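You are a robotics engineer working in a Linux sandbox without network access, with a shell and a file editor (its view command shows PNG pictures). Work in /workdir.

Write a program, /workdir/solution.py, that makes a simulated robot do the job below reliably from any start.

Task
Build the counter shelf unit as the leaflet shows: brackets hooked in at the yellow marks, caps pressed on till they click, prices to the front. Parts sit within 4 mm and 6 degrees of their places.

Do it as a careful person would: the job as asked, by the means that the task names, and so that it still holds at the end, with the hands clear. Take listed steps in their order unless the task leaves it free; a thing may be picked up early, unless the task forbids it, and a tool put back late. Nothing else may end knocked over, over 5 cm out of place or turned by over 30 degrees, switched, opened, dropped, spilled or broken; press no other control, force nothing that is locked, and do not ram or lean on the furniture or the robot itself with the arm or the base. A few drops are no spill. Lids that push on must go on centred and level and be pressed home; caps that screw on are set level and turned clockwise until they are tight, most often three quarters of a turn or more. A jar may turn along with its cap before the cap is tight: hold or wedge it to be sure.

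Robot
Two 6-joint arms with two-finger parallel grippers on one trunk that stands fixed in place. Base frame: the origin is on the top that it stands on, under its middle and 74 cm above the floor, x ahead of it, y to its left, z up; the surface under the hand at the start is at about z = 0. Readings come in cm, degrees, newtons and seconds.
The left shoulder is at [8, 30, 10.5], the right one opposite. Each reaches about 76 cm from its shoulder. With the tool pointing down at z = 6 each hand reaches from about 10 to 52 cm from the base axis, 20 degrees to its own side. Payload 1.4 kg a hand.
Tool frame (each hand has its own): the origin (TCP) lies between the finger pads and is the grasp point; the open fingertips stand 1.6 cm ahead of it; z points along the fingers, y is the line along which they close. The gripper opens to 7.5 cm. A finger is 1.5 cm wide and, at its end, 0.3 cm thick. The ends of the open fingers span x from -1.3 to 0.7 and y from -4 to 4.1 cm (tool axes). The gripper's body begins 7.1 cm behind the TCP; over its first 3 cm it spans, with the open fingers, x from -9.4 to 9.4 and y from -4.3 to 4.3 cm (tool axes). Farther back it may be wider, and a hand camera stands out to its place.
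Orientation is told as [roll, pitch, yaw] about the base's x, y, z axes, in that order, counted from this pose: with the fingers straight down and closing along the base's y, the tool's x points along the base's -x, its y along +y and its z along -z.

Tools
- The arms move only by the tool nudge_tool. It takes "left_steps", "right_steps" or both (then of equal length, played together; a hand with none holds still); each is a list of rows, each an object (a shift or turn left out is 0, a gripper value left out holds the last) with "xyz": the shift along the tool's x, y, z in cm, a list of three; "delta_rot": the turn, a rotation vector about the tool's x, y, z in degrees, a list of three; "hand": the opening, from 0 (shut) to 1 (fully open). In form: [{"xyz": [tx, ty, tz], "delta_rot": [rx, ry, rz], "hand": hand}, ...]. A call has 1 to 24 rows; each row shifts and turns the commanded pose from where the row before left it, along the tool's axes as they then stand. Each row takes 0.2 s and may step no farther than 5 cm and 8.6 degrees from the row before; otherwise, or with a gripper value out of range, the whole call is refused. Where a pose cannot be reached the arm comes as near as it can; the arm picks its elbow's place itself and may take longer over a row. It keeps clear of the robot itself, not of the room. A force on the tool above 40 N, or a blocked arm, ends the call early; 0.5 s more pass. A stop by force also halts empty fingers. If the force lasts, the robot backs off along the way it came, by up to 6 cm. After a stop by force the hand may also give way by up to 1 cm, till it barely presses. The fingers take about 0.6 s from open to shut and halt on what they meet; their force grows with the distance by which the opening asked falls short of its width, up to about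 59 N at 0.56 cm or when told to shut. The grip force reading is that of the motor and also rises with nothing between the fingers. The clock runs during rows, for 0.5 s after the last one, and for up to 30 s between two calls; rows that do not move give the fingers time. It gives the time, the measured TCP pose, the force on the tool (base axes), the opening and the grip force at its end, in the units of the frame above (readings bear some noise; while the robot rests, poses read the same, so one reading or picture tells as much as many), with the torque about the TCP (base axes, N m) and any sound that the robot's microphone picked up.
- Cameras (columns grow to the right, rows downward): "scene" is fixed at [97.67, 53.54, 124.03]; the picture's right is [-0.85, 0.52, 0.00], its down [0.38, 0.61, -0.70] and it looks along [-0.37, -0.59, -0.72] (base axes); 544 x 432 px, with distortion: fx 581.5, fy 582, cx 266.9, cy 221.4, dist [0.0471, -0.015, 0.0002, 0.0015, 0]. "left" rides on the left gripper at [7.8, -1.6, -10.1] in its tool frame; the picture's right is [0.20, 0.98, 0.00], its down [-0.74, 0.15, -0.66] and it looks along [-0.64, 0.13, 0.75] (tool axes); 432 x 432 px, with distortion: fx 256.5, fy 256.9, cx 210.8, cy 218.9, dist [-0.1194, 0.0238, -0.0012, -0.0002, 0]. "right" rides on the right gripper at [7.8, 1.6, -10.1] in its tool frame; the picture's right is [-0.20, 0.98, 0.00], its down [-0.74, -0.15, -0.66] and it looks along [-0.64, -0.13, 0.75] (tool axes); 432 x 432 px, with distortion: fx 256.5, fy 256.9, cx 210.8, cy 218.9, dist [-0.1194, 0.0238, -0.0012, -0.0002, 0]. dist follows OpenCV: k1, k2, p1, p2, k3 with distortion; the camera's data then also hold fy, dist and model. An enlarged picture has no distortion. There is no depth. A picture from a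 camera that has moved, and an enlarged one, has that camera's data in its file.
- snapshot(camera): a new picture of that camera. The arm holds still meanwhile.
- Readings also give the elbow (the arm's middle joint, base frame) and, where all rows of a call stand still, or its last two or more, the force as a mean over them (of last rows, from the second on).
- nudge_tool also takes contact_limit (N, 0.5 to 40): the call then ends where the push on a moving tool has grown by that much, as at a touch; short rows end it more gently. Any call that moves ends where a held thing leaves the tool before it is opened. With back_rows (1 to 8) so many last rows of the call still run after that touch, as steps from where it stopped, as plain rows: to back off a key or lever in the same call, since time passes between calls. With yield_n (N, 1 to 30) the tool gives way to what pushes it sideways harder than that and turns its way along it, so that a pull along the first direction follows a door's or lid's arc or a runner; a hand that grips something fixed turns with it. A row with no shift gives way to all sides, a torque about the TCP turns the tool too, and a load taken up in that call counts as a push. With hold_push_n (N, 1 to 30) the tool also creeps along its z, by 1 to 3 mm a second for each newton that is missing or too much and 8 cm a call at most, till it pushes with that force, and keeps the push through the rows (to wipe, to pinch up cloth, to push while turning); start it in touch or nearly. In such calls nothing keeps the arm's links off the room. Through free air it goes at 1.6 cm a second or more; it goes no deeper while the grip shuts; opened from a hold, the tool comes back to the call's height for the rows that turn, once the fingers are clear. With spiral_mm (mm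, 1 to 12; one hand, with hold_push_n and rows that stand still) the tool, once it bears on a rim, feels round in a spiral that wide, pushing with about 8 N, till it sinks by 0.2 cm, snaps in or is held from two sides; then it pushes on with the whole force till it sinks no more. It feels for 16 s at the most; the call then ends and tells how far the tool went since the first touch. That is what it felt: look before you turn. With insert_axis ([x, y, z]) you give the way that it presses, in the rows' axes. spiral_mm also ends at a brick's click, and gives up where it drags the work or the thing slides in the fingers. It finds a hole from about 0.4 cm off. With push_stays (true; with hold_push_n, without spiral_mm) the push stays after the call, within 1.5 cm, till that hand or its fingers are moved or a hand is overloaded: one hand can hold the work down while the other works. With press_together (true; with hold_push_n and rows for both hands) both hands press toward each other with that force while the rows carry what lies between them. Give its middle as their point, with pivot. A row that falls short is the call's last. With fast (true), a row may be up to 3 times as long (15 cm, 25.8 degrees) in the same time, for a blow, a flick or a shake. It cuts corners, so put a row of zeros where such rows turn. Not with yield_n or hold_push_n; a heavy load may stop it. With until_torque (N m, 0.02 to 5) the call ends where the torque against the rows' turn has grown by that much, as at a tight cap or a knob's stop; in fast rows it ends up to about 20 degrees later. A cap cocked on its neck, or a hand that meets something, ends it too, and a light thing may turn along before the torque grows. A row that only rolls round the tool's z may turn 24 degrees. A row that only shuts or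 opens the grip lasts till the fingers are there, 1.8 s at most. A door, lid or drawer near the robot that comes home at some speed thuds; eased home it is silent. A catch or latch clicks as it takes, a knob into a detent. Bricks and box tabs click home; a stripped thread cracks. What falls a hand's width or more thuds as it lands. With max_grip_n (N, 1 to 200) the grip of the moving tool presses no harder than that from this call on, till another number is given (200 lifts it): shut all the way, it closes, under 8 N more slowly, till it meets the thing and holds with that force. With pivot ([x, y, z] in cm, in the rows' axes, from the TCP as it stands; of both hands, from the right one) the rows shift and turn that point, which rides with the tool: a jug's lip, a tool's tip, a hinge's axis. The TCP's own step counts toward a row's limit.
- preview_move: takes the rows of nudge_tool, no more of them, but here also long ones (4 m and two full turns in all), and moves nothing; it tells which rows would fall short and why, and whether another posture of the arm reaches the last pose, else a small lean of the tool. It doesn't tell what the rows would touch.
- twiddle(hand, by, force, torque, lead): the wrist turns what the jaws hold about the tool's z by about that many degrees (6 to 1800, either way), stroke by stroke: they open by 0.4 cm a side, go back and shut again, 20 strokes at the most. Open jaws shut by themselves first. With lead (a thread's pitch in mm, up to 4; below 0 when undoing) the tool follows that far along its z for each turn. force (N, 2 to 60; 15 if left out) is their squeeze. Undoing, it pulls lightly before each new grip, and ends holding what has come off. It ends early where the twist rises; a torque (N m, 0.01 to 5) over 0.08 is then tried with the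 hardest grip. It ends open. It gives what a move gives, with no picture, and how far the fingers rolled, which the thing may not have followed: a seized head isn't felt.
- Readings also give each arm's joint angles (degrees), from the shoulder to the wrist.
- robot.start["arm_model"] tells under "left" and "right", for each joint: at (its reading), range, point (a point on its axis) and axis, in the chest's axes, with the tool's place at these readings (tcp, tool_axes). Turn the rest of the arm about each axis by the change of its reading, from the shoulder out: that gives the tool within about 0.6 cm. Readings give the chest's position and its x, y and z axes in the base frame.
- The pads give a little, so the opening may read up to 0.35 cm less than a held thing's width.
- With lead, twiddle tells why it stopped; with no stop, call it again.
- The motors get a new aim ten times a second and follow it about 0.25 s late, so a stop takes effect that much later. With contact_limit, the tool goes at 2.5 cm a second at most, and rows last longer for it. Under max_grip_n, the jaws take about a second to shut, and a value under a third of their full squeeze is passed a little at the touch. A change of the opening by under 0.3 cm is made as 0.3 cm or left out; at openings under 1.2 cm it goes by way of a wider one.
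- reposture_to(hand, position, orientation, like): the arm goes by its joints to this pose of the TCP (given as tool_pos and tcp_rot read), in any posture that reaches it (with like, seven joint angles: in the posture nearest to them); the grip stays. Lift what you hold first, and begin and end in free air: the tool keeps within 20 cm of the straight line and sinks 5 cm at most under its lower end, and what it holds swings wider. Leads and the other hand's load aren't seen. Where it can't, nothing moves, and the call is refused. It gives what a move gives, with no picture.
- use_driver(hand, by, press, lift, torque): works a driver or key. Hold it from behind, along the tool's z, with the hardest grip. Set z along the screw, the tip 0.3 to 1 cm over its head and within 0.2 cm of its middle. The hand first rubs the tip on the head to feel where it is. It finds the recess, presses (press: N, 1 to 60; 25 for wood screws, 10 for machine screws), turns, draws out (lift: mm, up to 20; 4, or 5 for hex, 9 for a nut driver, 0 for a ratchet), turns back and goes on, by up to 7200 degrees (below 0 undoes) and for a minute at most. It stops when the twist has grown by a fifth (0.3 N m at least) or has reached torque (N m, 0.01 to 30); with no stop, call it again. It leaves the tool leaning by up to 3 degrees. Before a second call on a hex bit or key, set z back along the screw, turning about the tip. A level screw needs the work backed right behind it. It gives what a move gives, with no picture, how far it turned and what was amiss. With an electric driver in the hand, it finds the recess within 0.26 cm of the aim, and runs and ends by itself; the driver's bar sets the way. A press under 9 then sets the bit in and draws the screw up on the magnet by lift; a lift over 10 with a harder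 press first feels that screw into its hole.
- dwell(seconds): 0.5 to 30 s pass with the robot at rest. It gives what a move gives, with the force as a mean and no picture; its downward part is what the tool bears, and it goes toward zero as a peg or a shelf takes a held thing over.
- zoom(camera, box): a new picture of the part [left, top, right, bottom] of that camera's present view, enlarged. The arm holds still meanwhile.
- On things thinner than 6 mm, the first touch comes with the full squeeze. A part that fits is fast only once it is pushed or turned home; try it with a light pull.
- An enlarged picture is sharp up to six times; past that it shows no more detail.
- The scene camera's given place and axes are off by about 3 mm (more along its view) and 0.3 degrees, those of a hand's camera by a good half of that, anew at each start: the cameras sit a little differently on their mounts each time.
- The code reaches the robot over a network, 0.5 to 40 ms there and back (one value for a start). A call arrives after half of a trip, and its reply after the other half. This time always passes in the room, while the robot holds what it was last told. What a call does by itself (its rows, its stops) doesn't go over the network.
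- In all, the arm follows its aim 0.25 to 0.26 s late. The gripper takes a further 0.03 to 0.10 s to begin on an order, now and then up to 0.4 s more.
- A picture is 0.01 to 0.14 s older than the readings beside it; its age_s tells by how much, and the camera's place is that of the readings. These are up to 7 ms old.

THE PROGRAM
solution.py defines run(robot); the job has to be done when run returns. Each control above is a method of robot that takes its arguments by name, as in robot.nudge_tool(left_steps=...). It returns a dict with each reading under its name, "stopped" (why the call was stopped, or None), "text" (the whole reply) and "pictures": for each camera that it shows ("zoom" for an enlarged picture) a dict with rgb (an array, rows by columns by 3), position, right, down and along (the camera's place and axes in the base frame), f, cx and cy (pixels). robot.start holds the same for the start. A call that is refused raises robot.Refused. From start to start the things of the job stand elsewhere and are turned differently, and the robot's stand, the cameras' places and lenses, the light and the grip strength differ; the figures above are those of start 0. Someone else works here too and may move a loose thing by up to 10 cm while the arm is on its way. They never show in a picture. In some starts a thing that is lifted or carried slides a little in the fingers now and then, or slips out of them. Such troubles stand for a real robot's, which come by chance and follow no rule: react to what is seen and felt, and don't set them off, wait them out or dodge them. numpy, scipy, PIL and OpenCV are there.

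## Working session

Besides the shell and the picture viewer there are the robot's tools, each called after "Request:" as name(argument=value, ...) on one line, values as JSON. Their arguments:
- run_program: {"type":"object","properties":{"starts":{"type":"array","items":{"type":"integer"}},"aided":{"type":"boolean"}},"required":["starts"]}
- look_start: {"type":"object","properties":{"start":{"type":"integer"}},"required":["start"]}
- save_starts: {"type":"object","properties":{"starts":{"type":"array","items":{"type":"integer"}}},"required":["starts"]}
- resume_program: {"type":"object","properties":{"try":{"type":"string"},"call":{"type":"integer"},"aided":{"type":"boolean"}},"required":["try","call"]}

Start 0 reads:
time_s: 0.0
left_tool_pos: [39.76, 29.46, 11.36]
left_tcp_rot: [-0.5, 0.7, 0.1]
left_contact_force: [-0.1, 0.7, -0.5]
left_ft_torque: [-0.02, 0.01, 0.01]
left_opening: 7.49
left_grasp_force: 0.1
left_joint angles: [0.6, 25.2, 0.0, 76.4, 79.1, 89.5, 0.7]
left_elbow: [19.28, 29.9, 34.39]
right_tool_pos: [39.6, -29.55, 12.01]
right_tcp_rot: [0.4, 2.0, -0.1]
right_contact_force: [-0.7, 0.7, -0.3]
right_ft_torque: [-0.01, 0.02, 0.0]
right_opening: 7.49
right_grasp_force: 0.0
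right_joint angles: [0.5, 26.2, 0.0, 73.6, 82.1, 89.6, 0.6]
right_elbow: [19.7, -29.91, 34.17]
chest position: [0.02, -0.01, 10.5]
chest axes: [[1.0, 0.0, 0.0], [0.0, 1.0, 0.0], [0.0, 0.0, 1.0]]
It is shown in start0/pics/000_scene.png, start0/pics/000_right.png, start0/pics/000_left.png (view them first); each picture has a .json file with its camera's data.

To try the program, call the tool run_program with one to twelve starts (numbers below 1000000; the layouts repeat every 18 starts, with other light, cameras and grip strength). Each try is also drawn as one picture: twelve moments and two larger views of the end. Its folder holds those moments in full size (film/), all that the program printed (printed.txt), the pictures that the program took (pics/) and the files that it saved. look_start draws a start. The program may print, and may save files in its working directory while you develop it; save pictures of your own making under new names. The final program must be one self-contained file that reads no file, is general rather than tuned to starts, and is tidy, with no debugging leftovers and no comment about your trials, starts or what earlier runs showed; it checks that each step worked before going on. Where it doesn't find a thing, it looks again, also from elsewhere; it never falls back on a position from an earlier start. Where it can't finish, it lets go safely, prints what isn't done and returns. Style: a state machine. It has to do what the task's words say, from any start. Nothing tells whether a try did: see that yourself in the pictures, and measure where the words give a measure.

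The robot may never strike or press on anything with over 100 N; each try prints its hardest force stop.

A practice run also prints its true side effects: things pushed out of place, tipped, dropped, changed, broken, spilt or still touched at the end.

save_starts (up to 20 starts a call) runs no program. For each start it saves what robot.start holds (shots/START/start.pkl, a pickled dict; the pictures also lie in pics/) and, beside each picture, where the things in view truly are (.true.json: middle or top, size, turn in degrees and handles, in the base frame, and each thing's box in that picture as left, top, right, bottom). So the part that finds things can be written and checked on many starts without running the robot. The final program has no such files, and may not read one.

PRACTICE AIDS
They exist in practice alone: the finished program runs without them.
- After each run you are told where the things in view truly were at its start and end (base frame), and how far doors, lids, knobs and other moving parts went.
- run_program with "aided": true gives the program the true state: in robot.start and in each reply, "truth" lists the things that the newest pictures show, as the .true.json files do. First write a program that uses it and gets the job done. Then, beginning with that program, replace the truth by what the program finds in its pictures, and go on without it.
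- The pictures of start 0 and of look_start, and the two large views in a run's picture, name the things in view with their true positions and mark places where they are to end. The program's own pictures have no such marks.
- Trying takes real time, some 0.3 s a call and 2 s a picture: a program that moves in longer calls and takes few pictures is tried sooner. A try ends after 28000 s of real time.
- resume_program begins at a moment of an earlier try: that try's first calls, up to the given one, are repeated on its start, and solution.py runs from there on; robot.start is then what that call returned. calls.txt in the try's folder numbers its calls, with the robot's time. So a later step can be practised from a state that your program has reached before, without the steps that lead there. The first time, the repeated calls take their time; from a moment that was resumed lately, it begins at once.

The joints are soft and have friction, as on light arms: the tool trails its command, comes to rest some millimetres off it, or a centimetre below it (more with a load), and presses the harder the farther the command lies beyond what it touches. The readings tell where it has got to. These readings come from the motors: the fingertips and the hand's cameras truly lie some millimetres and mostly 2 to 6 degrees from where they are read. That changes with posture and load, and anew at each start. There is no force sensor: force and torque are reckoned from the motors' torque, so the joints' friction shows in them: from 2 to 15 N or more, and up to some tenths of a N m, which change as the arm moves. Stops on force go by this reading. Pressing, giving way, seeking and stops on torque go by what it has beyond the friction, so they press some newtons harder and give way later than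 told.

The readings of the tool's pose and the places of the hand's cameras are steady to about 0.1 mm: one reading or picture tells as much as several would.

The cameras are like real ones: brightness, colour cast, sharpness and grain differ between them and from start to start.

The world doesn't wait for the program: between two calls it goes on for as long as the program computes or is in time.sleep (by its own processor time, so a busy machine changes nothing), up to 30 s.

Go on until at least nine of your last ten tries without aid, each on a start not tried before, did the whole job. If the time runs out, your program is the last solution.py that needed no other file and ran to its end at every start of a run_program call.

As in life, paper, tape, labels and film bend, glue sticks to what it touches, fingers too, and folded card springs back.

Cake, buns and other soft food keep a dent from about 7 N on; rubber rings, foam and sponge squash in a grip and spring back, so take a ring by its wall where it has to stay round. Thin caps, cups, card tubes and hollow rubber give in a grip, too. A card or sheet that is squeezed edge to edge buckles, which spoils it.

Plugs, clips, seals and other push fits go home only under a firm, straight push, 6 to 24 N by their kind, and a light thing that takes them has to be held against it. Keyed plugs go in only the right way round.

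```bash
cd /workdir; ls -laR . | head -50; cat start0/pics/*.json; nproc; python3 -V
```

```text
.:
total 16
drwxr-xr-x  4 agent agent 4096 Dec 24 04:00 .
drwxr-xr-x 22 root  root  4096 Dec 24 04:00 ..
drwxr-xr-x  2 agent agent 4096 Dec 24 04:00 pics
drwxr-xr-x  3 agent agent 4096 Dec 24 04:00 start0

./pics:
total 8
drwxr-xr-x 2 agent agent 4096 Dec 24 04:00 .
drwxr-xr-x 4 agent agent 4096 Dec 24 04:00 ..

./start0:
total 12
drwxr-xr-x 3 agent agent 4096 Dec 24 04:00 .
drwxr-xr-x 4 agent agent 4096 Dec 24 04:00 ..
drwxr-xr-x 2 agent agent 4096 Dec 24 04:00 pics

./start0/pics:
total 860
drwxr-xr-x 2 agent agent   4096 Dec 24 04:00 .
drwxr-xr-x 3 agent agent   4096 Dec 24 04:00 ..
-rw-r--r-- 1 agent agent    275 Jan  1  1970 000_left.json
-rw-r--r-- 1 agent agent 256516 Jan  1  1970 000_left.png
-rw-r--r-- 1 agent agent    274 Jan  1  1970 000_right.json
-rw-r--r-- 1 agent agent 243819 Jan  1  1970 000_right.png
-rw-r--r-- 1 agent agent    272 Jan  1  1970 000_scene.json
-rw-r--r-- 1 agent agent 354261 Jan  1  1970 000_scene.png
{"position": [32.08, 28.01, 21.53], "right": [-0.2051, 0.9788, -0.0059], "down": [0.7463, 0.1602, 0.646], "along": [0.6332, 0.1282, -0.7633], "f": 256.5, "cx": 210.8, "cy": 218.9, "fy": 256.9, "dist": [-0.1194, 0.0238, -0.0012, -0.0002, 0], "model": "radial", "age_s": 0.033}{"position": [32.21, -27.87, 22.43], "right": [0.2049, 0.9788, 0.0012], "down": [0.7608, -0.16, 0.6289], "along": [0.6158, -0.128, -0.7775], "f": 256.5, "cx": 210.8, "cy": 218.9, "fy": 256.9, "dist": [-0.1194, 0.0238, -0.0012, -0.0002, 0], "model": "radial", "age_s": 0.043}{"position": [97.67, 53.54, 124.03], "right": [-0.8514, 0.5246, 0.0], "down": [0.3766, 0.6112, -0.6961], "along": [-0.3652, -0.5926, -0.718], "f": 581.5, "cx": 266.9, "cy": 221.4, "fy": 582.0, "dist": [0.0471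, -0.015, 0.0002, 0.0015, 0], "model": "radial", "age_s": 0.083}2
Python 3.13.15
```

View /workdir/start0/pics/000_scene.png

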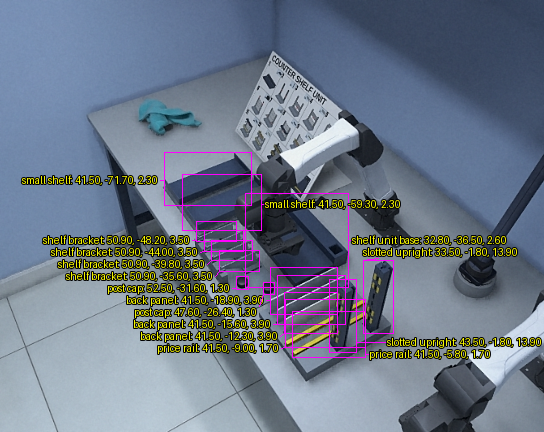

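View /workdir/start0/pics/000_right.png

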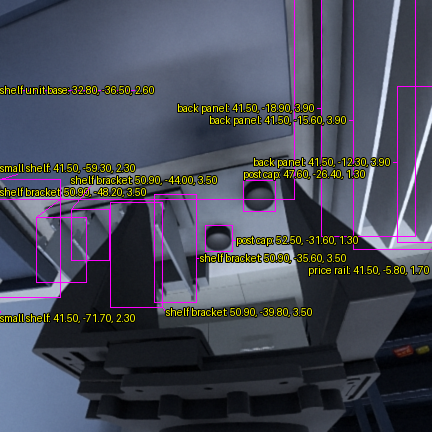

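View /workdir/start0/pics/000_left.png

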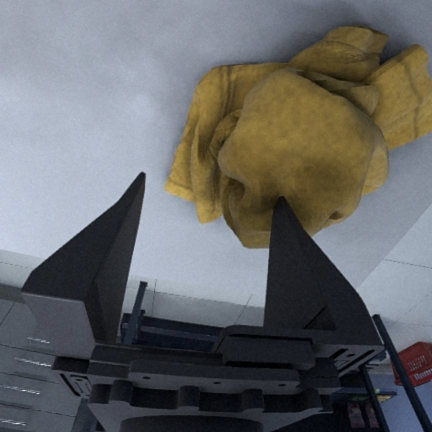

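Request:
save_starts(starts=[0,1,2,3,4,5,6,7,8,9,10,11,12,13,14,15,16,17])

```text
shots/0: start.pkl, pics/000_scene.true.json, pics/000_right.true.json, pics/000_left.true.json
shots/1: start.pkl, pics/000_scene.true.json, pics/000_right.true.json, pics/000_left.true.json
shots/2: start.pkl, pics/000_scene.true.json, pics/000_right.true.json, pics/000_left.true.json
shots/3: start.pkl, pics/000_scene.true.json, pics/000_right.true.json, pics/000_left.true.json
shots/4: start.pkl, pics/000_scene.true.json, pics/000_right.true.json, pics/000_left.true.json
shots/5: start.pkl, pics/000_scene.true.json, pics/000_right.true.json, pics/000_left.true.json
shots/6: start.pkl, pics/000_scene.true.json, pics/000_right.true.json, pics/000_left.true.json
shots/7: start.pkl, pics/000_scene.true.json, pics/000_right.true.json, pics/000_left.true.json
shots/8: start.pkl, pics/000_scene.true.json, pics/000_right.true.json, pics/000_left.true.json
shots/9: start.pkl, pics/000_scene.true.json, pics/000_right.true.json, pics/000_left.true.json
shots/10: start.pkl, pics/000_scene.true.json, pics/000_right.true.json, pics/000_left.true.json
shots/11: start.pkl, pics/000_scene.true.json, pics/000_right.true.json, pics/000_left.true.json
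shots/12: start.pkl, pics/000_scene.true.json, pics/000_right.true.json, pics/000_left.true.json
shots/13: start.pkl, pics/000_scene.true.json, pics/000_right.true.json, pics/000_left.true.json
shots/14: start.pkl, pics/000_scene.true.json, pics/000_right.true.json, pics/000_left.true.json
shots/15: start.pkl, pics/000_scene.true.json, pics/000_right.true.json, pics/000_left.true.json
shots/16: start.pkl, pics/000_scene.true.json, pics/000_right.true.json, pics/000_left.true.json
shots/17: start.pkl, pics/000_scene.true.json, pics/000_right.true.json, pics/000_left.true.json
```

Request:
look_start(start=1)

```text
time_s: 0.0
left_tool_pos: [39.76, 29.58, 11.3]
left_tcp_rot: [-0.3, 0.8, 0.3]
left_contact_force: [-0.4, -0.1, -0.1]
left_ft_torque: [0.02, -0.01, 0.01]
left_opening: 7.5
left_grasp_force: 0.0
left_joint angles: [0.5, 25.3, 0.0, 76.4, 79.1, 89.7, 0.8]
left_elbow: [19.31, 29.9, 34.38]
right_tool_pos: [39.87, -29.54, 11.92]
right_tcp_rot: [0.5, 1.3, -0.1]
right_contact_force: [-0.2, -1.3, -0.5]
right_ft_torque: [0.0, 0.02, -0.01]
right_opening: 7.5
right_grasp_force: 0.1
right_joint angles: [0.5, 26.2, 0.0, 73.7, 81.3, 89.5, 0.6]
right_elbow: [19.72, -29.9, 34.19]
chest position: [-0.02, -0.0, 10.5]
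chest axes: [[1.0, 0.0, 0.0], [0.0, 1.0, 0.0], [0.0, 0.0, 1.0]]
pictures: runs/002_start1/pics/000_scene.png, runs/002_start1/pics/000_right.png, runs/002_start1/pics/000_left.png
```

```bash
cd /workdir; cat shots/0/pics/000_scene.true.json; echo; cat shots/1/pics/000_scene.true.json; ls shots/0/pics; python3 -c "
import pickle
d=pickle.load(open('shots/0/start.pkl','rb'))
for k,v in d.items():
    if k!='pictures': print(k,v)
for k,v in d['pictures'].items(): print(k,{a:b for a,b in v.items() if a!='rgb'})
"; pip list 2>/dev/null; free -g; which gcc g++ cc clang
```

```text
{"time_s": 0.0, "things": [{"name": "shelf unit base", "centre": [32.8, -36.5, 2.6], "size": [27.0, 17.0, 5.1], "yaw": 90.0, "tilt": 0, "foot_top_z": [0.0, 5.1], "box": [245, 193, 348, 287]}, {"name": "slotted upright", "centre": [43.5, -1.8, 13.9], "size": [2.8, 2.6, 26.9], "yaw": 90.0, "tilt": 0, "foot_top_z": [0.4, 27.3], "box": [329, 279, 356, 352]}, {"name": "slotted upright", "centre": [33.5, -1.8, 13.9], "size": [2.8, 2.6, 26.9], "yaw": 90.0, "tilt": 0, "foot_top_z": [0.4, 27.3], "box": [363, 260, 393, 333]}, {"name": "back panel", "centre": [41.5, -18.9, 3.9], "size": [20.4, 0.3, 7.0], "yaw": 180.0, "tilt": 0, "foot_top_z": [0.4, 7.4], "box": [270, 267, 337, 314]}, {"name": "back panel", "centre": [41.5, -15.6, 3.9], "size": [20.4, 0.3, 7.0], "yaw": 180.0, "tilt": 0, "foot_top_z": [0.4, 7.4], "box": [277, 275, 345, 324]}, {"name": "back panel", "centre": [41.5, -12.3, 3.9], "size": [20.4, 0.3, 7.0], "yaw": 180.0, "tilt": 0, "foot_top_z": [0.4, 7.4], "box": [284, 292, 337, 333]}, {"name": "shelf bracket", "centre": [50.9, -48.2, 3.5], "size": [0.3, 12.1, 5.8], "yaw": 90.0, "tilt": 0, "foot_top_z": [0.6, 6.4], "box": [196, 221, 236, 241]}, {"name": "shelf bracket", "centre": [50.9, -44.0, 3.5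], "size": [0.3, 12.1, 5.8], "yaw": 90.0, "tilt": 0, "foot_top_z": [0.6, 6.4], "box": [204, 230, 243, 251]}, {"name": "small shelf", "centre": [41.5, -71.7, 2.3], "size": [24.8, 10.2, 3.3], "yaw": 180.0, "tilt": 0, "foot_top_z": [0.6, 3.9], "box": [164, 152, 251, 205]}, {"name": "price rail", "centre": [41.5, -9.0, 1.7], "size": [23.6, 1.0, 2.6], "yaw": -180.0, "tilt": 0, "foot_top_z": [0.4, 3.0], "box": [285, 299, 365, 347]}, {"name": "shelf bracket", "centre": [50.9, -39.8, 3.5], "size": [0.3, 12.1, 5.8], "yaw": 90.0, "tilt": 0, "foot_top_z": [0.6, 6.4], "box": [211, 240, 252, 260]}, {"name": "shelf bracket", "centre": [50.9, -35.6, 3.5], "size": [0.3, 12.1, 5.8], "yaw": 90.0, "tilt": 0, "foot_top_z": [0.6, 6.4], "box": [219, 250, 259, 271]}, {"name": "small shelf", "centre": [41.5, -59.3, 2.3], "size": [24.8, 10.2, 3.3], "yaw": -180.0, "tilt": 0, "foot_top_z": [0.6, 3.9], "box": [182, 174, 261, 230]}, {"name": "price rail", "centre": [41.5, -5.8, 1.7], "size": [23.6, 1.0, 2.6], "yaw": -180.0, "tilt": 0, "foot_top_z": [0.4, 3.0], "box": [292, 311, 365, 357]}, {"name": "post cap", "centre": [52.5, -31.6, 1.3], "size": [3.0, 3.0, 1.6], "yaw": 1.0, "tilt": 0, "foot_top_z": [0.5, 2.1], "box": [236, 276, 248, 289]}, {"name": "post cap", "centre": [47.6, -26.4, 1.3], "size": [3.0, 3.0, 1.6], "yaw": -16.0, "tilt": 0, "foot_top_z": [0.5, 2.1], "box": [263, 282, 274, 294]}]}
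{"time_s": 0.0, "things": [{"name": "shelf unit base", "centre": [25.8, -36.4, 2.6], "size": [27.0, 17.0, 5.1], "yaw": -1.0, "tilt": 0, "foot_top_z": [0.0, 5.1], "box": [263, 212, 336, 256]}, {"name": "slotted upright", "centre": [43.5, -2.3, 13.9], "size": [2.8, 2.6, 26.9], "yaw": 91.0, "tilt": 0, "foot_top_z": [0.4, 27.3], "box": [313, 240, 327, 293]}, {"name": "slotted upright", "centre": [33.5, -2.4, 13.9], "size": [2.8, 2.6, 26.9], "yaw": 91.0, "tilt": 0, "foot_top_z": [0.4, 27.3], "box": [333, 230, 347, 282]}, {"name": "back panel", "centre": [41.7, -19.4, 3.9], "size": [20.4, 0.3, 7.0], "yaw": -179.0, "tilt": 0, "foot_top_z": [0.4, 7.4], "box": [274, 247, 315, 277]}, {"name": "back panel", "centre": [41.7, -16.1, 3.9], "size": [20.4, 0.3, 7.0], "yaw": -179.0, "tilt": 0, "foot_top_z": [0.4, 7.4], "box": [279, 253, 316, 282]}, {"name": "back panel", "centre": [41.6, -12.8, 3.9], "size": [20.4, 0.3, 7.0], "yaw": -179.0, "tilt": 0, "foot_top_z": [0.4, 7.4], "box": [284, 260, 315, 287]}, {"name": "shelf bracket", "centre": [50.0, -48.5, 3.5], "size": [0.3, 12.1, 5.8], "yaw": 88.0, "tilt": 0, "foot_top_z": [0.6, 6.4], "box": [225, 226, 250, 238]}, {"name": "shelf bracket", "centre": [50.1, -44.3, 3.5], "size": [0.3, 12.1, 5.8], "yaw": 88.0, "tilt": 0, "foot_top_z": [0.6, 6.4], "box": [230, 231, 255, 242]}, {"name": "small shelf", "centre": [41.5, -71.7, 2.3], "size": [24.8, 10.2, 3.3], "yaw": 180.0, "tilt": 0, "foot_top_z": [0.6, 3.9], "box": [196, 189, 254, 221]}, {"name": "price rail", "centre": [41.6, -9.5, 1.7], "size": [23.6, 1.0, 2.6], "yaw": -179.0, "tilt": 0, "foot_top_z": [0.4, 3.0], "box": [286, 266, 333, 294]}, {"name": "shelf bracket", "centre": [50.3, -40.1, 3.5], "size": [0.3, 12.1, 5.8], "yaw": 88.0, "tilt": 0, "foot_top_z": [0.6, 6.4], "box": [235, 236,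 260, 248]}, {"name": "shelf bracket", "centre": [50.4, -35.9, 3.5], "size": [0.3, 12.1, 5.8], "yaw": 88.0, "tilt": 0, "foot_top_z": [0.6, 6.4], "box": [240, 242, 265, 254]}, {"name": "small shelf", "centre": [41.5, -59.3, 2.3], "size": [24.8, 10.2, 3.3], "yaw": -180.0, "tilt": 0, "foot_top_z": [0.6, 3.9], "box": [210, 208, 265, 235]}, {"name": "price rail", "centre": [41.6, -6.3, 1.7], "size": [23.6, 1.0, 2.6], "yaw": -179.0, "tilt": 0, "foot_top_z": [0.4, 3.0], "box": [290, 272, 333, 298]}, {"name": "post cap", "centre": [52.6, -30.4, 1.3], "size": [3.0, 3.0, 1.6], "yaw": 88.0, "tilt": 0, "foot_top_z": [0.5, 2.1], "box": [253, 260, 260, 268]}, {"name": "post cap", "centre": [48.8, -25.7, 1.3], "size": [3.0, 3.0, 1.6], "yaw": 88.0, "tilt": 0, "foot_top_z": [0.5, 2.1], "box": [267, 263, 274, 270]}]}000_left.json
000_left.png
000_left.true.json
000_right.json
000_right.png
000_right.true.json
000_scene.json
000_scene.png
000_scene.true.json
stopped None
text time_s: 0.0
left_tool_pos: [39.76, 29.46, 11.36]
left_tcp_rot: [-0.5, 0.7, 0.1]
left_contact_force: [-0.1, 0.7, -0.5]
left_ft_torque: [-0.02, 0.01, 0.01]
left_opening: 7.49
left_grasp_force: 0.1
left_joint angles: [0.6, 25.2, 0.0, 76.4, 79.1, 89.5, 0.7]
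left_elbow: [19.28, 29.9, 34.39]
right_tool_pos: [39.6, -29.55, 12.01]
right_tcp_rot: [0.4, 2.0, -0.1]
right_contact_force: [-0.7, 0.7, -0.3]
right_ft_torque: [-0.01, 0.02, 0.0]
right_opening: 7.49
right_grasp_force: 0.0
right_joint angles: [0.5, 26.2, 0.0, 73.6, 82.1, 89.6, 0.6]
right_elbow: [19.7, -29.91, 34.17]
chest position: [0.02, -0.01, 10.5]
chest axes: [[1.0, 0.0, 0.0], [0.0, 1.0, 0.0], [0.0, 0.0, 1.0]]
time_s 0.0
left_tool_pos [39.76, 29.46, 11.36]
left_tcp_rot [-0.5, 0.7, 0.1]
left_contact_force [-0.1, 0.7, -0.5]
left_ft_torque [-0.02, 0.01, 0.01]
left_opening 7.49
left_grasp_force 0.1
left_joint angles [0.6, 25.2, 0.0, 76.4, 79.1, 89.5, 0.7]
left_elbow [19.28, 29.9, 34.39]
right_tool_pos [39.6, -29.55, 12.01]
right_tcp_rot [0.4, 2.0, -0.1]
right_contact_force [-0.7, 0.7, -0.3]
right_ft_torque [-0.01, 0.02, 0.0]
right_opening 7.49
right_grasp_force 0.0
right_joint angles [0.5, 26.2, 0.0, 73.6, 82.1, 89.6, 0.6]
right_elbow [19.7, -29.91, 34.17]
chest position [0.02, -0.01, 10.5]
chest axes [[1.0, 0.0, 0.0], [0.0, 1.0, 0.0], [0.0, 0.0, 1.0]]
arm_model {'left': {'at': [0.55, 25.23, 0.0, 76.4, 79.06, 89.46, 0.67], 'range': [[-148.0, 173.0], [-88.0, 118.0], [0.0, 0.0], [2.0, 175.0], [-88.0, 88.0], [2.0, 178.0], [-118.0, 118.0]], 'point': [[6.0, 30.0, -4.09], [8.0, 29.98, 0.0], [8.0, 29.98, 0.0], [19.25, 29.87, 23.89], [44.46, 29.63, 24.83], [48.32, 29.59, 17.38], [44.33, 29.6, 13.9]], 'axis': [[0.0, 0.0, -1.0], [0.0096, 1.0, 0.0], [0.0, 0.0, 0.0], [0.0096, 1.0, 0.0], [0.0096, 1.0, 0.0], [0.9999, -0.0096, -0.0119], [0.012, 0.0093, 0.9999]], 'slides': [False, False, False, False, False, False, False], 'tcp': [39.77, 29.47, 0.85], 'tool_axes': [[-0.9999, -0.002, 0.012], [-0.0021, 1.0, -0.0093], [-0.012, -0.0093, -0.9999]]}, 'right': {'at': [0.49, 26.24, 0.0, 73.64, 82.1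, 89.56, 0.59], 'range': [[-148.0, 173.0], [-88.0, 118.0], [0.0, 0.0], [2.0, 175.0], [-88.0, 88.0], [2.0, 178.0], [-118.0, 118.0]], 'point': [[6.0, -30.0, -4.09], [8.0, -29.98, 0.0], [8.0, -29.98, 0.0], [19.67, -29.88, 23.68], [44.84, -29.67, 25.39], [48.53, -29.64, 17.86], [44.46, -29.65, 14.47]], 'axis': [[0.0, 0.0, 1.0], [-0.0085, 1.0, 0.0], [0.0, 0.0, 0.0], [-0.0085, 1.0, 0.0], [-0.0085, 1.0, 0.0], [-0.9994, -0.0085, 0.0345], [-0.0346, 0.0074, -0.9994]], 'slides': [False, False, False, False, False, False, False], 'tcp': [39.61, -29.54, 1.53], 'tool_axes': [[-0.9994, 0.0017, 0.0346], [0.002, 1.0, 0.0074], [-0.0346, 0.0074, -0.9994]]}}
scene {'position': array([ 97.67,  53.54, 124.03]), 'right': array([-0.8514,  0.5246,  0.    ]), 'down': array([ 0.3766,  0.6112, -0.6961]), 'along': array([-0.3652, -0.5926, -0.718 ]), 'f': 581.5, 'cx': 266.9, 'cy': 221.4, 'fy': 582.0, 'dist': array([ 0.0471, -0.015 ,  0.0002,  0.0015,  0.    ]), 'model': 'radial', 'age_s': 0.083}
right {'position': array([ 32.21, -27.87,  22.43]), 'right': array([0.2049, 0.9788, 0.0012]), 'down': array([ 0.7608, -0.16  ,  0.6289]), 'along': array([ 0.6158, -0.128 , -0.7775]), 'f': 256.5, 'cx': 210.8, 'cy': 218.9, 'fy': 256.9, 'dist': array([-0.1194,  0.0238, -0.0012, -0.0002,  0.    ]), 'model': 'radial', 'age_s': 0.043}
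left {'position': array([32.08, 28.01, 21.53]), 'right': array([-0.2051,  0.9788, -0.0059]), 'down': array([0.7463, 0.1602, 0.646 ]), 'along': array([ 0.6332,  0.1282, -0.7633]), 'f': 256.5, 'cx': 210.8, 'cy': 218.9, 'fy': 256.9, 'dist': array([-0.1194,  0.0238, -0.0012, -0.0002,  0.    ]), 'model': 'radial', 'age_s': 0.033}
               total        used        free      shared  buff/cache   available
Mem:               3           0           3           0           0           3
Swap:              0           0           0which: no gcc in (/usr/local/sbin:/usr/local/bin:/usr/sbin:/usr/bin:/sbin:/bin)
which: no g++ in (/usr/local/sbin:/usr/local/bin:/usr/sbin:/usr/bin:/sbin:/bin)
which: no cc in (/usr/local/sbin:/usr/local/bin:/usr/sbin:/usr/bin:/sbin:/bin)
which: no clang in (/usr/local/sbin:/usr/local/bin:/usr/sbin:/usr/bin:/sbin:/bin)
```

```bash
cd /workdir; mkdir -p tmp; python3 -c "
from PIL import Image
for g in range(3):
    W=Image.new('RGB',(544*3,432*2))
    for i in range(6):
        W.paste(Image.open(f'shots/{g*6+i}/pics/000_scene.png'),(544*(i%3),432*(i//3)))
    W.save(f'tmp/sc{g}.png')
"
```

```text
(no output)
```

View /workdir/tmp/sc0.png

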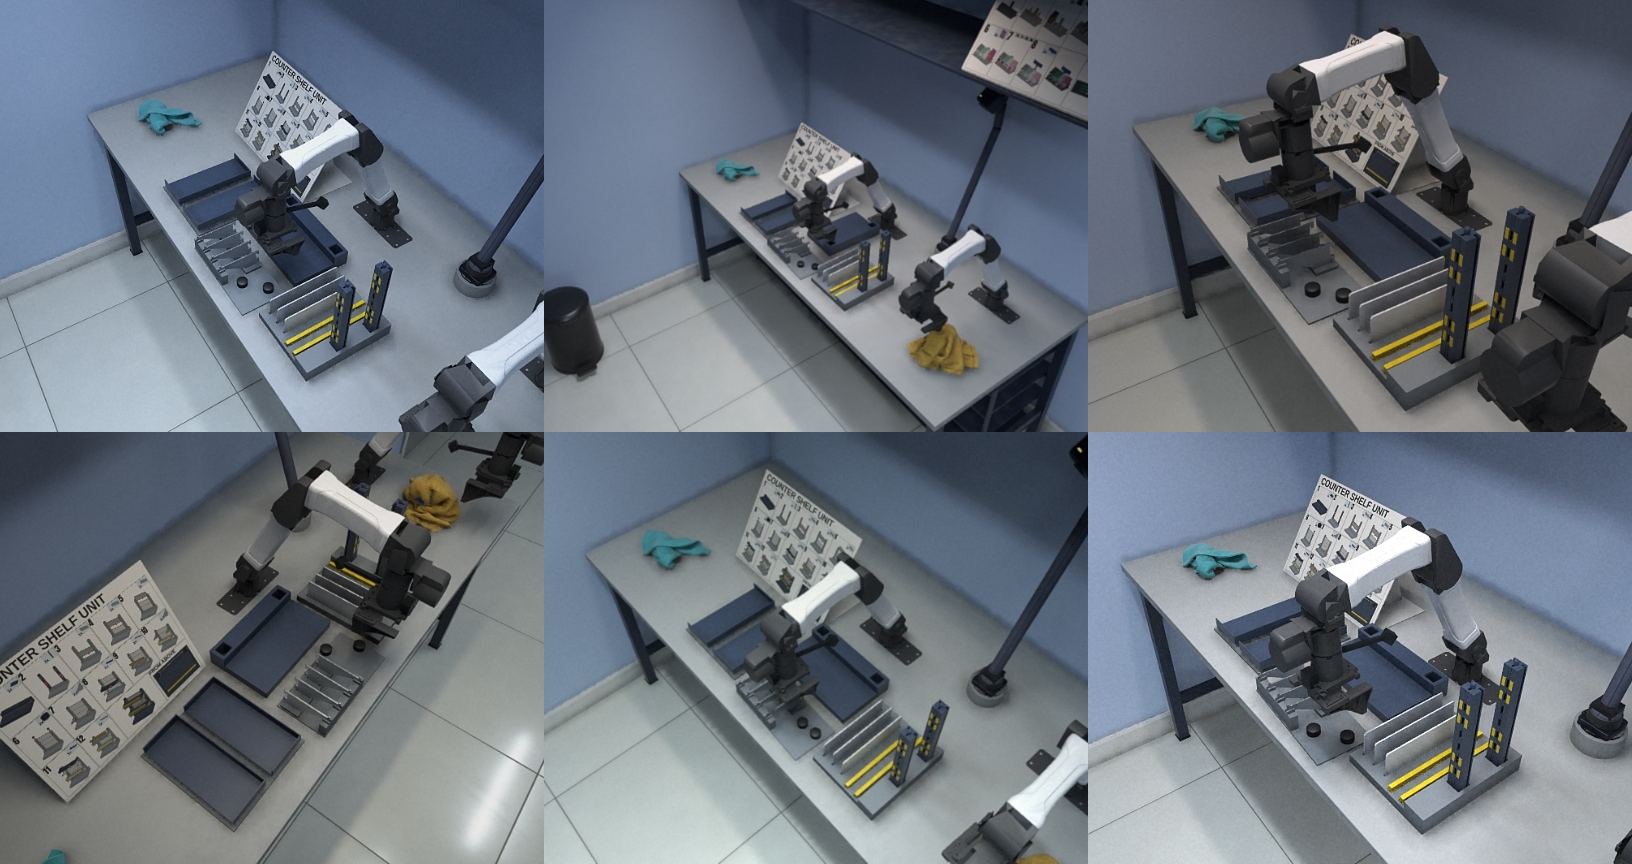

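View /workdir/tmp/sc1.png

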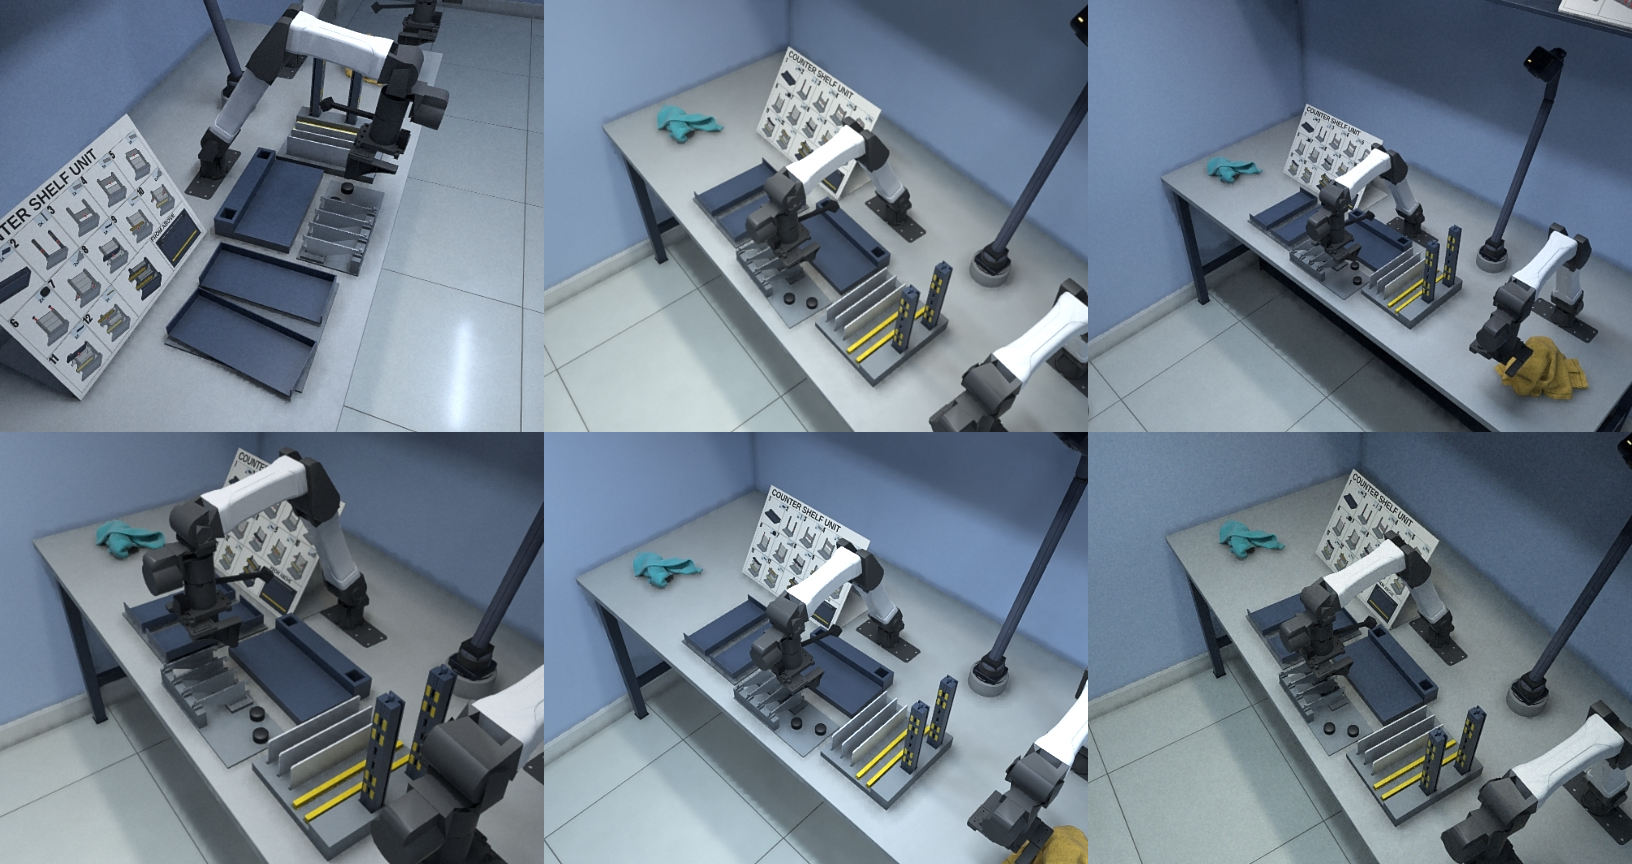

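View /workdir/tmp/sc2.png

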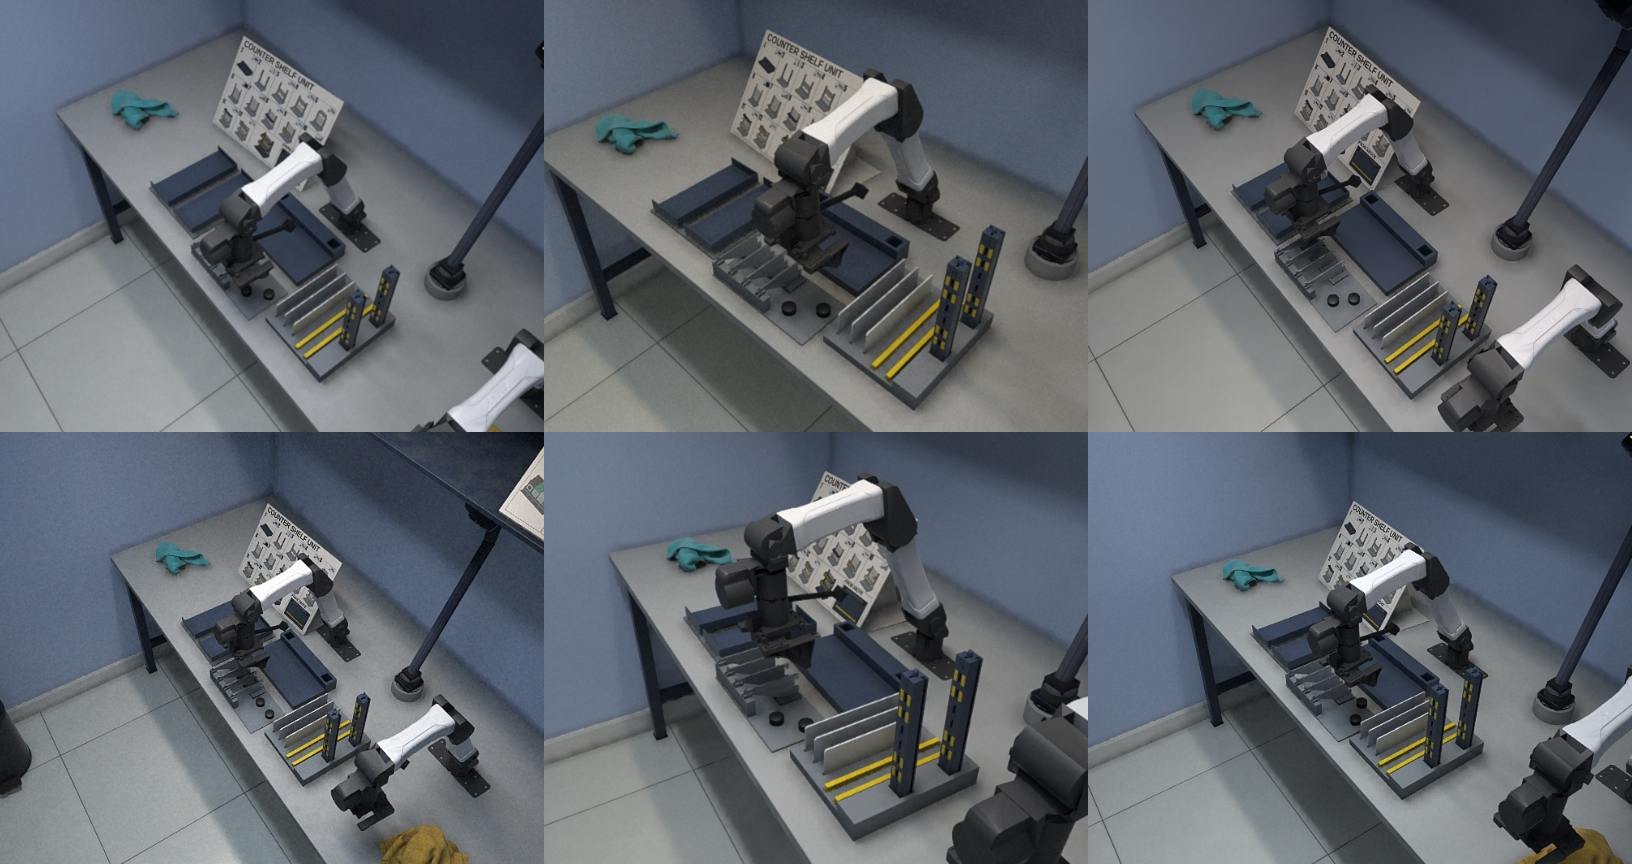

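```bash
cd /workdir; python3 -c "
import json,pickle
for s in range(18):
    t=json.load(open(f'shots/{s}/pics/000_scene.true.json'))['things']
    d=pickle.load(open(f'shots/{s}/start.pkl','rb'))
    c=d['pictures']['scene']
    print('==',s,c['position'],c['f'],d['right_tool_pos'],d['left_tool_pos'],d['pictures']['right']['f'])
    out={}
    for x in t: out.setdefault(x['name'],[]).append((x['centre'][0],x['centre'][1],x['yaw']))
    for k in sorted(out): print('  ',k,out[k])
"; python3 -c "import numpy,scipy,cv2,PIL;print(numpy.__version__,scipy.__version__,cv2.__version__,PIL.__version__)"; python3 -c "import matplotlib"; python3 -c "import torch"; python3 -c "import numba"
```

```text
== 0 [ 97.67  53.54 124.03] 581.5 [39.6, -29.55, 12.01] [39.76, 29.46, 11.36] 256.5
   back panel [(41.5, -18.9, 180.0), (41.5, -15.6, 180.0), (41.5, -12.3, 180.0)]
   post cap [(52.5, -31.6, 1.0), (47.6, -26.4, -16.0)]
   price rail [(41.5, -9.0, -180.0), (41.5, -5.8, -180.0)]
   shelf bracket [(50.9, -48.2, 90.0), (50.9, -44.0, 90.0), (50.9, -39.8, 90.0), (50.9, -35.6, 90.0)]
   shelf unit base [(32.8, -36.5, 90.0)]
   slotted upright [(43.5, -1.8, 90.0), (33.5, -1.8, 90.0)]
   small shelf [(41.5, -71.7, 180.0), (41.5, -59.3, -180.0)]
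== 1 [153.65 118.89 157.02] 581.5 [39.87, -29.54, 11.92] [39.76, 29.58, 11.3] 256.5
   back panel [(41.7, -19.4, -179.0), (41.7, -16.1, -179.0), (41.6, -12.8, -179.0)]
   post cap [(52.6, -30.4, 88.0), (48.8, -25.7, 88.0)]
   price rail [(41.6, -9.5, -179.0), (41.6, -6.3, -179.0)]
   shelf bracket [(50.0, -48.5, 88.0), (50.1, -44.3, 88.0), (50.3, -40.1, 88.0), (50.4, -35.9, 88.0)]
   shelf unit base [(25.8, -36.4, -1.0)]
   slotted upright [(43.5, -2.3, 91.0), (33.5, -2.4, 91.0)]
   small shelf [(41.5, -71.7, 180.0), (41.5, -59.3, -180.0)]
== 2 [85.5  55.15 69.91] 581.5 [39.75, -29.55, 11.88] [39.66, 29.48, 11.24] 256.5
   back panel [(36.5, -8.9, 180.0), (36.5, -5.6, 180.0), (36.5, -2.3, 180.0)]
   post cap [(47.9, -20.0, 90.0), (43.9, -15.5, 90.0)]
   price rail [(36.5, 1.0, -180.0), (36.5, 4.2, -180.0)]
   shelf bracket [(45.9, -38.2, 90.0), (45.9, -34.0, 90.0), (45.9, -29.8, 90.0), (45.9, -25.6, 90.0)]
   shelf unit base [(27.8, -26.5, 90.0)]
   slotted upright [(38.5, 8.2, 90.0), (28.5, 8.2, 90.0)]
   small shelf [(35.7, -61.7, -180.0), (35.7, -49.3, -180.0)]
== 3 [  66.74 -101.47   99.38] 491.4 [39.75, -29.56, 11.89] [39.69, 29.48, 11.25] 256.5
   back panel [(31.5, -23.9, 180.0), (31.5, -20.6, 180.0), (31.5, -17.3, 180.0)]
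   post cap [(34.8, -35.4, -147.0), (40.7, -29.4, 137.0)]
   price rail [(31.5, -14.0, -180.0), (31.5, -10.8, -180.0)]
   shelf bracket [(40.9, -53.2, 90.0), (40.9, -49.0, 90.0), (40.9, -44.8, 90.0), (40.9, -40.6, 90.0)]
   shelf unit base [(22.8, -41.5, 90.0)]
   slotted upright [(33.5, -6.8, 90.0), (23.5, -6.8, 90.0)]
   small shelf [(31.5, -76.7, 180.0), (31.5, -64.3, -180.0)]
== 4 [ 94.71  36.08 133.89] 581.5 [39.87, -29.5, 11.9] [39.71, 29.54, 11.31] 256.5
   back panel [(36.5, -13.9, 180.0), (36.5, -10.6, 180.0), (36.5, -7.3, 180.0)]
   post cap [(44.4, -24.9, -18.0), (43.9, -20.3, 88.0)]
   price rail [(36.5, -4.0, -180.0), (36.5, -0.8, -180.0)]
   shelf bracket [(45.0, -43.1, 88.0), (45.2, -38.9, 88.0), (45.3, -34.7, 88.0), (45.5, -30.5, 88.0)]
   shelf unit base [(27.8, -31.5, 90.0)]
   slotted upright [(38.5, 3.2, 90.0), (28.5, 3.2, 90.0)]
   small shelf [(36.5, -66.7, 180.0), (36.5, -54.3, -180.0)]
== 5 [90.   38.72 85.83] 581.5 [39.79, -29.52, 11.92] [39.75, 29.48, 11.31] 256.5
   back panel [(30.8, -23.6, 180.0), (30.8, -20.3, 180.0), (30.8, -17.0, 180.0)]
   post cap [(44.8, -35.7, -141.0), (40.4, -30.0, 87.0)]
   price rail [(30.8, -13.7, 180.0), (30.8, -10.5, 180.0)]
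   shelf bracket [(41.2, -52.7, 87.0), (41.4, -48.6, 87.0), (41.6, -44.4, 87.0), (41.9, -40.2, 87.0)]
   shelf unit base [(22.8, -41.5, 90.0)]
   slotted upright [(32.9, -6.6, 90.0), (22.9, -6.5, 90.0)]
   small shelf [(31.5, -76.7, 180.0), (31.5, -64.3, -180.0)]
== 6 [  52.9  -116.56   79.04] 498.5 [39.81, -29.48, 11.94] [39.46, 29.55, 11.1] 256.5
2.3.5 1.16.1 4.12.0 12.3.0Traceback (most recent call last):
  File "<string>", line 9, in <module>
    for x in t: out.setdefault(x['name'],[]).append((x['centre'][0],x['centre'][1],x['yaw']))
                                                                                   ~^^^^^^^
KeyError: 'yaw'
Traceback (most recent call last):
  File "<string>", line 1, in <module>
    import matplotlib
ModuleNotFoundError: No module named 'matplotlib'
Traceback (most recent call last):
  File "<string>", line 1, in <module>
    import torch
ModuleNotFoundError: No module named 'torch'
Traceback (most recent call last):
  File "<string>", line 1, in <module>
    import numba
ModuleNotFoundError: No module named 'numba'
```

```bash
cd /workdir; python3 -c "
import json,pickle
for s in range(6,18):
    t=json.load(open(f'shots/{s}/pics/000_scene.true.json'))['things']
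    d=pickle.load(open(f'shots/{s}/start.pkl','rb'))
    c=d['pictures']['scene']
    print('==',s,c['position'],c['f'],d['right_tool_pos'],d['left_tool_pos'],d['pictures']['right']['f'])
    out={}
    for x in t: out.setdefault(x['name'],[]).append((x['centre'][0],x['centre'][1],x.get('yaw'))+((x['centre'][2],x['tilt']) if x.get('tilt') else ()))
    for k in sorted(out): print('  ',k,out[k])
"
```

```text
== 6 [  52.9  -116.56   79.04] 498.5 [39.81, -29.48, 11.94] [39.46, 29.55, 11.1] 256.5
   back panel [(31.5, -18.9, 180.0), (31.5, -15.6, 180.0), (31.5, -12.3, 180.0)]
   post cap [(37.5, -31.6, -19.0), (38.9, -25.5, 90.0)]
   price rail [(31.5, -5.8, -180.0)]
   shelf bracket [(40.9, -48.2, 90.0), (40.9, -44.0, 90.0), (40.9, -39.8, 90.0), (40.9, -35.6, 90.0)]
   shelf unit base [(23.8, -36.1, 91.0)]
   slotted upright [(33.5, -1.8, 90.0), (23.5, -1.8, 90.0)]
   small shelf [(31.6, -73.0, 173.0), (31.5, -59.3, -180.0)]
   yellow t-shirt [(29.2, 35.6, None)]
== 7 [ 95.01  46.86 126.52] 581.5 [39.82, -29.54, 11.93] [39.7, 29.56, 11.32] 256.5
   back panel [(34.5, -13.8, -178.0), (34.5, -10.5, -178.0), (34.4, -7.2, -178.0)]
   post cap [(47.8, -25.1, 87.0), (44.0, -20.4, 87.0)]
   price rail [(34.3, -3.9, -178.0), (34.2, -0.7, -178.0)]
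   shelf bracket [(45.0, -43.2, 87.0), (45.2, -39.0, 87.0), (45.4, -34.8, 87.0), (45.6, -30.6, 87.0)]
   shelf unit base [(27.8, -31.5, 90.0)]
   slotted upright [(36.1, 3.4, 92.0), (26.1, 3.1, 92.0)]
   small shelf [(36.5, -66.7, 180.0), (36.5, -54.3, -180.0)]
== 8 [137.69  71.39 134.15] 581.5 [39.74, -29.52, 12.0] [39.38, 29.46, 11.52] 256.5
   back panel [(29.1, -19.4, 179.0), (29.1, -16.1, 179.0), (29.2, -12.8, 179.0)]
   post cap [(34.4, -31.1, -73.0), (38.9, -25.5, 90.0)]
   price rail [(29.3, -9.5, 179.0), (29.4, -6.3, 179.0)]
   shelf bracket [(40.9, -48.2, 90.0), (40.9, -44.0, 90.0), (40.9, -39.8, 90.0), (40.9, -35.6, 90.0)]
   shelf unit base [(22.8, -36.5, 90.0)]
   slotted upright [(31.5, -2.4, 89.0), (21.5, -2.1, 89.0)]
   small shelf [(31.3, -71.7, 180.0), (31.4, -59.3, 180.0)]
== 9 [82.8  49.35 78.64] 563.5 [39.74, -29.56, 11.91] [39.79, 29.59, 11.21] 256.5
   back panel [(36.5, -3.9, 180.0), (36.5, -0.6, 180.0), (36.5, 2.7, 180.0)]
   post cap [(41.4, -15.5, -101.0), (43.9, -10.5, 90.0)]
   price rail [(36.5, 6.0, -180.0), (36.5, 9.2, -180.0)]
   shelf bracket [(45.9, -33.2, 90.0), (45.9, -29.0, 90.0), (45.9, -24.8, 90.0), (45.9, -20.6, 90.0)]
   shelf unit base [(27.8, -21.5, 90.0)]
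   slotted upright [(38.5, 13.2, 90.0), (28.5, 13.2, 90.0)]
   small shelf [(36.5, -56.7, 180.0), (36.5, -44.3, -180.0)]
== 10 [108.61  42.34 121.17] 581.5 [39.74, -29.61, 11.91] [39.27, 29.49, 11.38] 256.5
   back panel [(36.5, -13.9, 180.0), (36.5, -10.6, 180.0), (36.5, -7.3, 180.0)]
   post cap [(46.9, -26.2, 56.0), (43.9, -20.5, 90.0)]
   price rail [(36.5, -4.0, -180.0), (36.5, -0.8, -180.0)]
   shelf bracket [(45.9, -43.2, 90.0), (45.9, -39.0, 90.0), (45.9, -34.8, 90.0), (45.9, -30.6, 90.0)]
   shelf unit base [(27.4, -31.0, 92.0)]
   slotted upright [(38.5, 3.2, 90.0), (28.5, 3.2, 90.0)]
   small shelf [(36.5, -66.7, 180.0), (36.5, -54.3, -180.0)]
== 11 [ 86.99  53.55 124.8 ] 581.5 [39.73, -29.51, 11.91] [39.88, 29.62, 11.97] 256.5
   back panel [(36.5, -8.9, 180.0), (36.5, -5.6, 180.0), (36.5, -2.3, 180.0)]
   post cap [(48.6, -19.3, 77.0), (43.9, -15.5, 90.0)]
   price rail [(36.5, 1.0, -180.0), (36.5, 4.2, -180.0)]
   shelf bracket [(45.9, -38.2, 90.0), (45.9, -34.0, 90.0), (45.9, -29.8, 90.0), (45.9, -25.6, 90.0)]
   shelf unit base [(27.8, -26.5, 90.0)]
   slotted upright [(38.5, 8.2, 90.0), (28.5, 8.2, 90.0)]
   small shelf [(36.5, -61.7, 180.0), (36.5, -49.3, -180.0)]
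== 12 [ 87.79  36.79 133.66] 581.5 [39.7, -29.55, 11.98] [39.79, 29.47, 11.13] 256.5
   back panel [(31.5, -18.9, 180.0), (31.5, -15.6, 180.0), (31.5, -12.3, 180.0)]
   post cap [(42.9, -30.0, 90.0), (38.9, -25.5, 90.0)]
   price rail [(31.5, -9.0, -180.0), (31.5, -5.8, -180.0)]
   shelf bracket [(40.9, -48.2, 90.0), (40.9, -44.0, 90.0), (40.9, -39.8, 90.0), (40.9, -35.6, 90.0)]
   shelf unit base [(22.8, -36.5, 90.0)]
   slotted upright [(33.5, -1.8, 90.0), (23.5, -1.8, 90.0)]
   small shelf [(31.5, -71.7, 180.0), (31.5, -59.3, -180.0)]
== 13 [100.    25.86  90.25] 581.5 [39.8, -29.5, 11.94] [39.82, 29.54, 11.12] 256.5
   back panel [(36.4, -19.3, -180.0), (36.4, -16.0, -180.0), (36.4, -12.7, -180.0)]
   post cap [(48.3, -30.8, 168.0), (43.9, -25.5, 90.0)]
   price rail [(36.3, -9.4, -180.0), (36.3, -6.2, -180.0)]
   shelf bracket [(45.9, -48.2, 90.0), (45.9, -44.0, 90.0), (45.9, -39.8, 90.0), (45.9, -35.6, 90.0)]
   shelf unit base [(27.8, -36.5, 90.0)]
   slotted upright [(38.3, -2.2, 90.0), (28.3, -2.2, 90.0)]
   small shelf [(36.5, -71.7, 180.0), (36.5, -59.3, -180.0)]
== 14 [ 89.19  46.34 128.12] 581.5 [39.61, -29.52, 12.03] [39.77, 29.52, 11.2] 256.5
   back panel [(36.5, -3.9, 180.0), (36.5, -0.6, 180.0), (36.5, 2.7, 180.0)]
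   post cap [(47.9, -15.0, 90.0), (43.5, -12.2, -95.0)]
   price rail [(36.5, 6.0, -180.0), (36.5, 9.2, -180.0)]
   shelf bracket [(45.9, -33.2, 90.0), (45.9, -29.0, 90.0), (45.9, -24.8, 90.0), (45.9, -20.6, 90.0)]
   shelf unit base [(27.8, -21.5, 90.0)]
   slotted upright [(38.5, 13.2, 90.0), (28.5, 13.2, 90.0)]
   small shelf [(36.5, -56.7, 180.0), (36.5, -44.3, -180.0)]
== 15 [101.17  73.44 155.31] 581.5 [39.69, -29.54, 12.82] [39.74, 29.55, 12.44] 256.5
   back panel [(36.5, -8.9, 180.0), (36.5, -5.6, 180.0), (36.5, -2.3, 180.0)]
   post cap [(43.9, -21.1, 61.0), (43.9, -15.5, 90.0)]
   price rail [(36.5, 1.0, -180.0), (36.5, 4.2, -180.0)]
   shelf bracket [(45.9, -38.2, 90.0), (45.9, -34.0, 90.0), (45.9, -29.8, 90.0), (45.9, -25.6, 90.0)]
   shelf unit base [(27.8, -26.5, 90.0)]
   slotted upright [(38.5, 8.2, 90.0), (28.5, 8.2, 90.0)]
   small shelf [(36.5, -61.7, 180.0), (36.5, -49.3, -180.0)]
== 16 [83.55 53.66 74.2 ] 581.5 [39.74, -29.53, 11.9] [39.56, 29.53, 11.32] 256.5
   back panel [(36.5, -13.9, 180.0), (36.5, -10.6, 180.0), (36.5, -7.3, 180.0)]
   post cap [(46.9, -25.1, 91.0), (42.8, -20.6, 91.0)]
   price rail [(36.5, -4.0, -180.0), (36.5, -0.8, -180.0)]
   shelf bracket [(45.2, -43.3, 91.0), (45.1, -39.1, 91.0), (45.1, -34.9, 91.0), (45.0, -30.7, 91.0)]
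   shelf unit base [(26.5, -31.3, 89.0)]
   slotted upright [(38.5, 3.2, 90.0), (28.5, 3.2, 90.0)]
   small shelf [(36.5, -66.7, 180.0), (36.5, -54.3, -180.0)]
== 17 [107.6   63.71 107.2 ] 581.5 [39.86, -29.57, 11.9] [39.62, 29.54, 11.28] 256.5
   back panel [(38.0, -19.4, 180.0), (38.0, -16.1, 180.0), (38.0, -12.8, 180.0)]
   post cap [(39.9, -30.6, -20.0), (45.0, -26.2, -68.0)]
   price rail [(38.0, -9.5, 180.0), (38.0, -6.3, 180.0)]
   shelf bracket [(45.9, -48.2, 90.0), (45.9, -44.0, 90.0), (45.9, -39.8, 90.0), (45.9, -35.6, 90.0)]
   shelf unit base [(27.8, -36.5, 90.0)]
   slotted upright [(40.0, -2.3, 90.0), (30.0, -2.3, 90.0)]
   small shelf [(36.5, -71.7, 180.0), (36.5, -59.3, -180.0)]
```

```bash
cd /workdir; cat > solution.py <<'E'
import numpy as np
def run(robot):
    print([a for a in dir(robot) if not a.startswith('__')])
    for box in [[0,120,210,380],[0,190,90,262],[60,130,170,230],[0,250,100,330],[20,290,130,375],[90,190,200,290],[205,150,330,270],[270,210,390,310],[160,235,310,400],[290,100,400,200]]:
        r=robot.zoom(camera='scene',box=box)
        print(r['text'], {k:(v if k!='rgb' else v.shape) for k,v in r['pictures']['zoom'].items()})
E
```

```text
(no output)
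```

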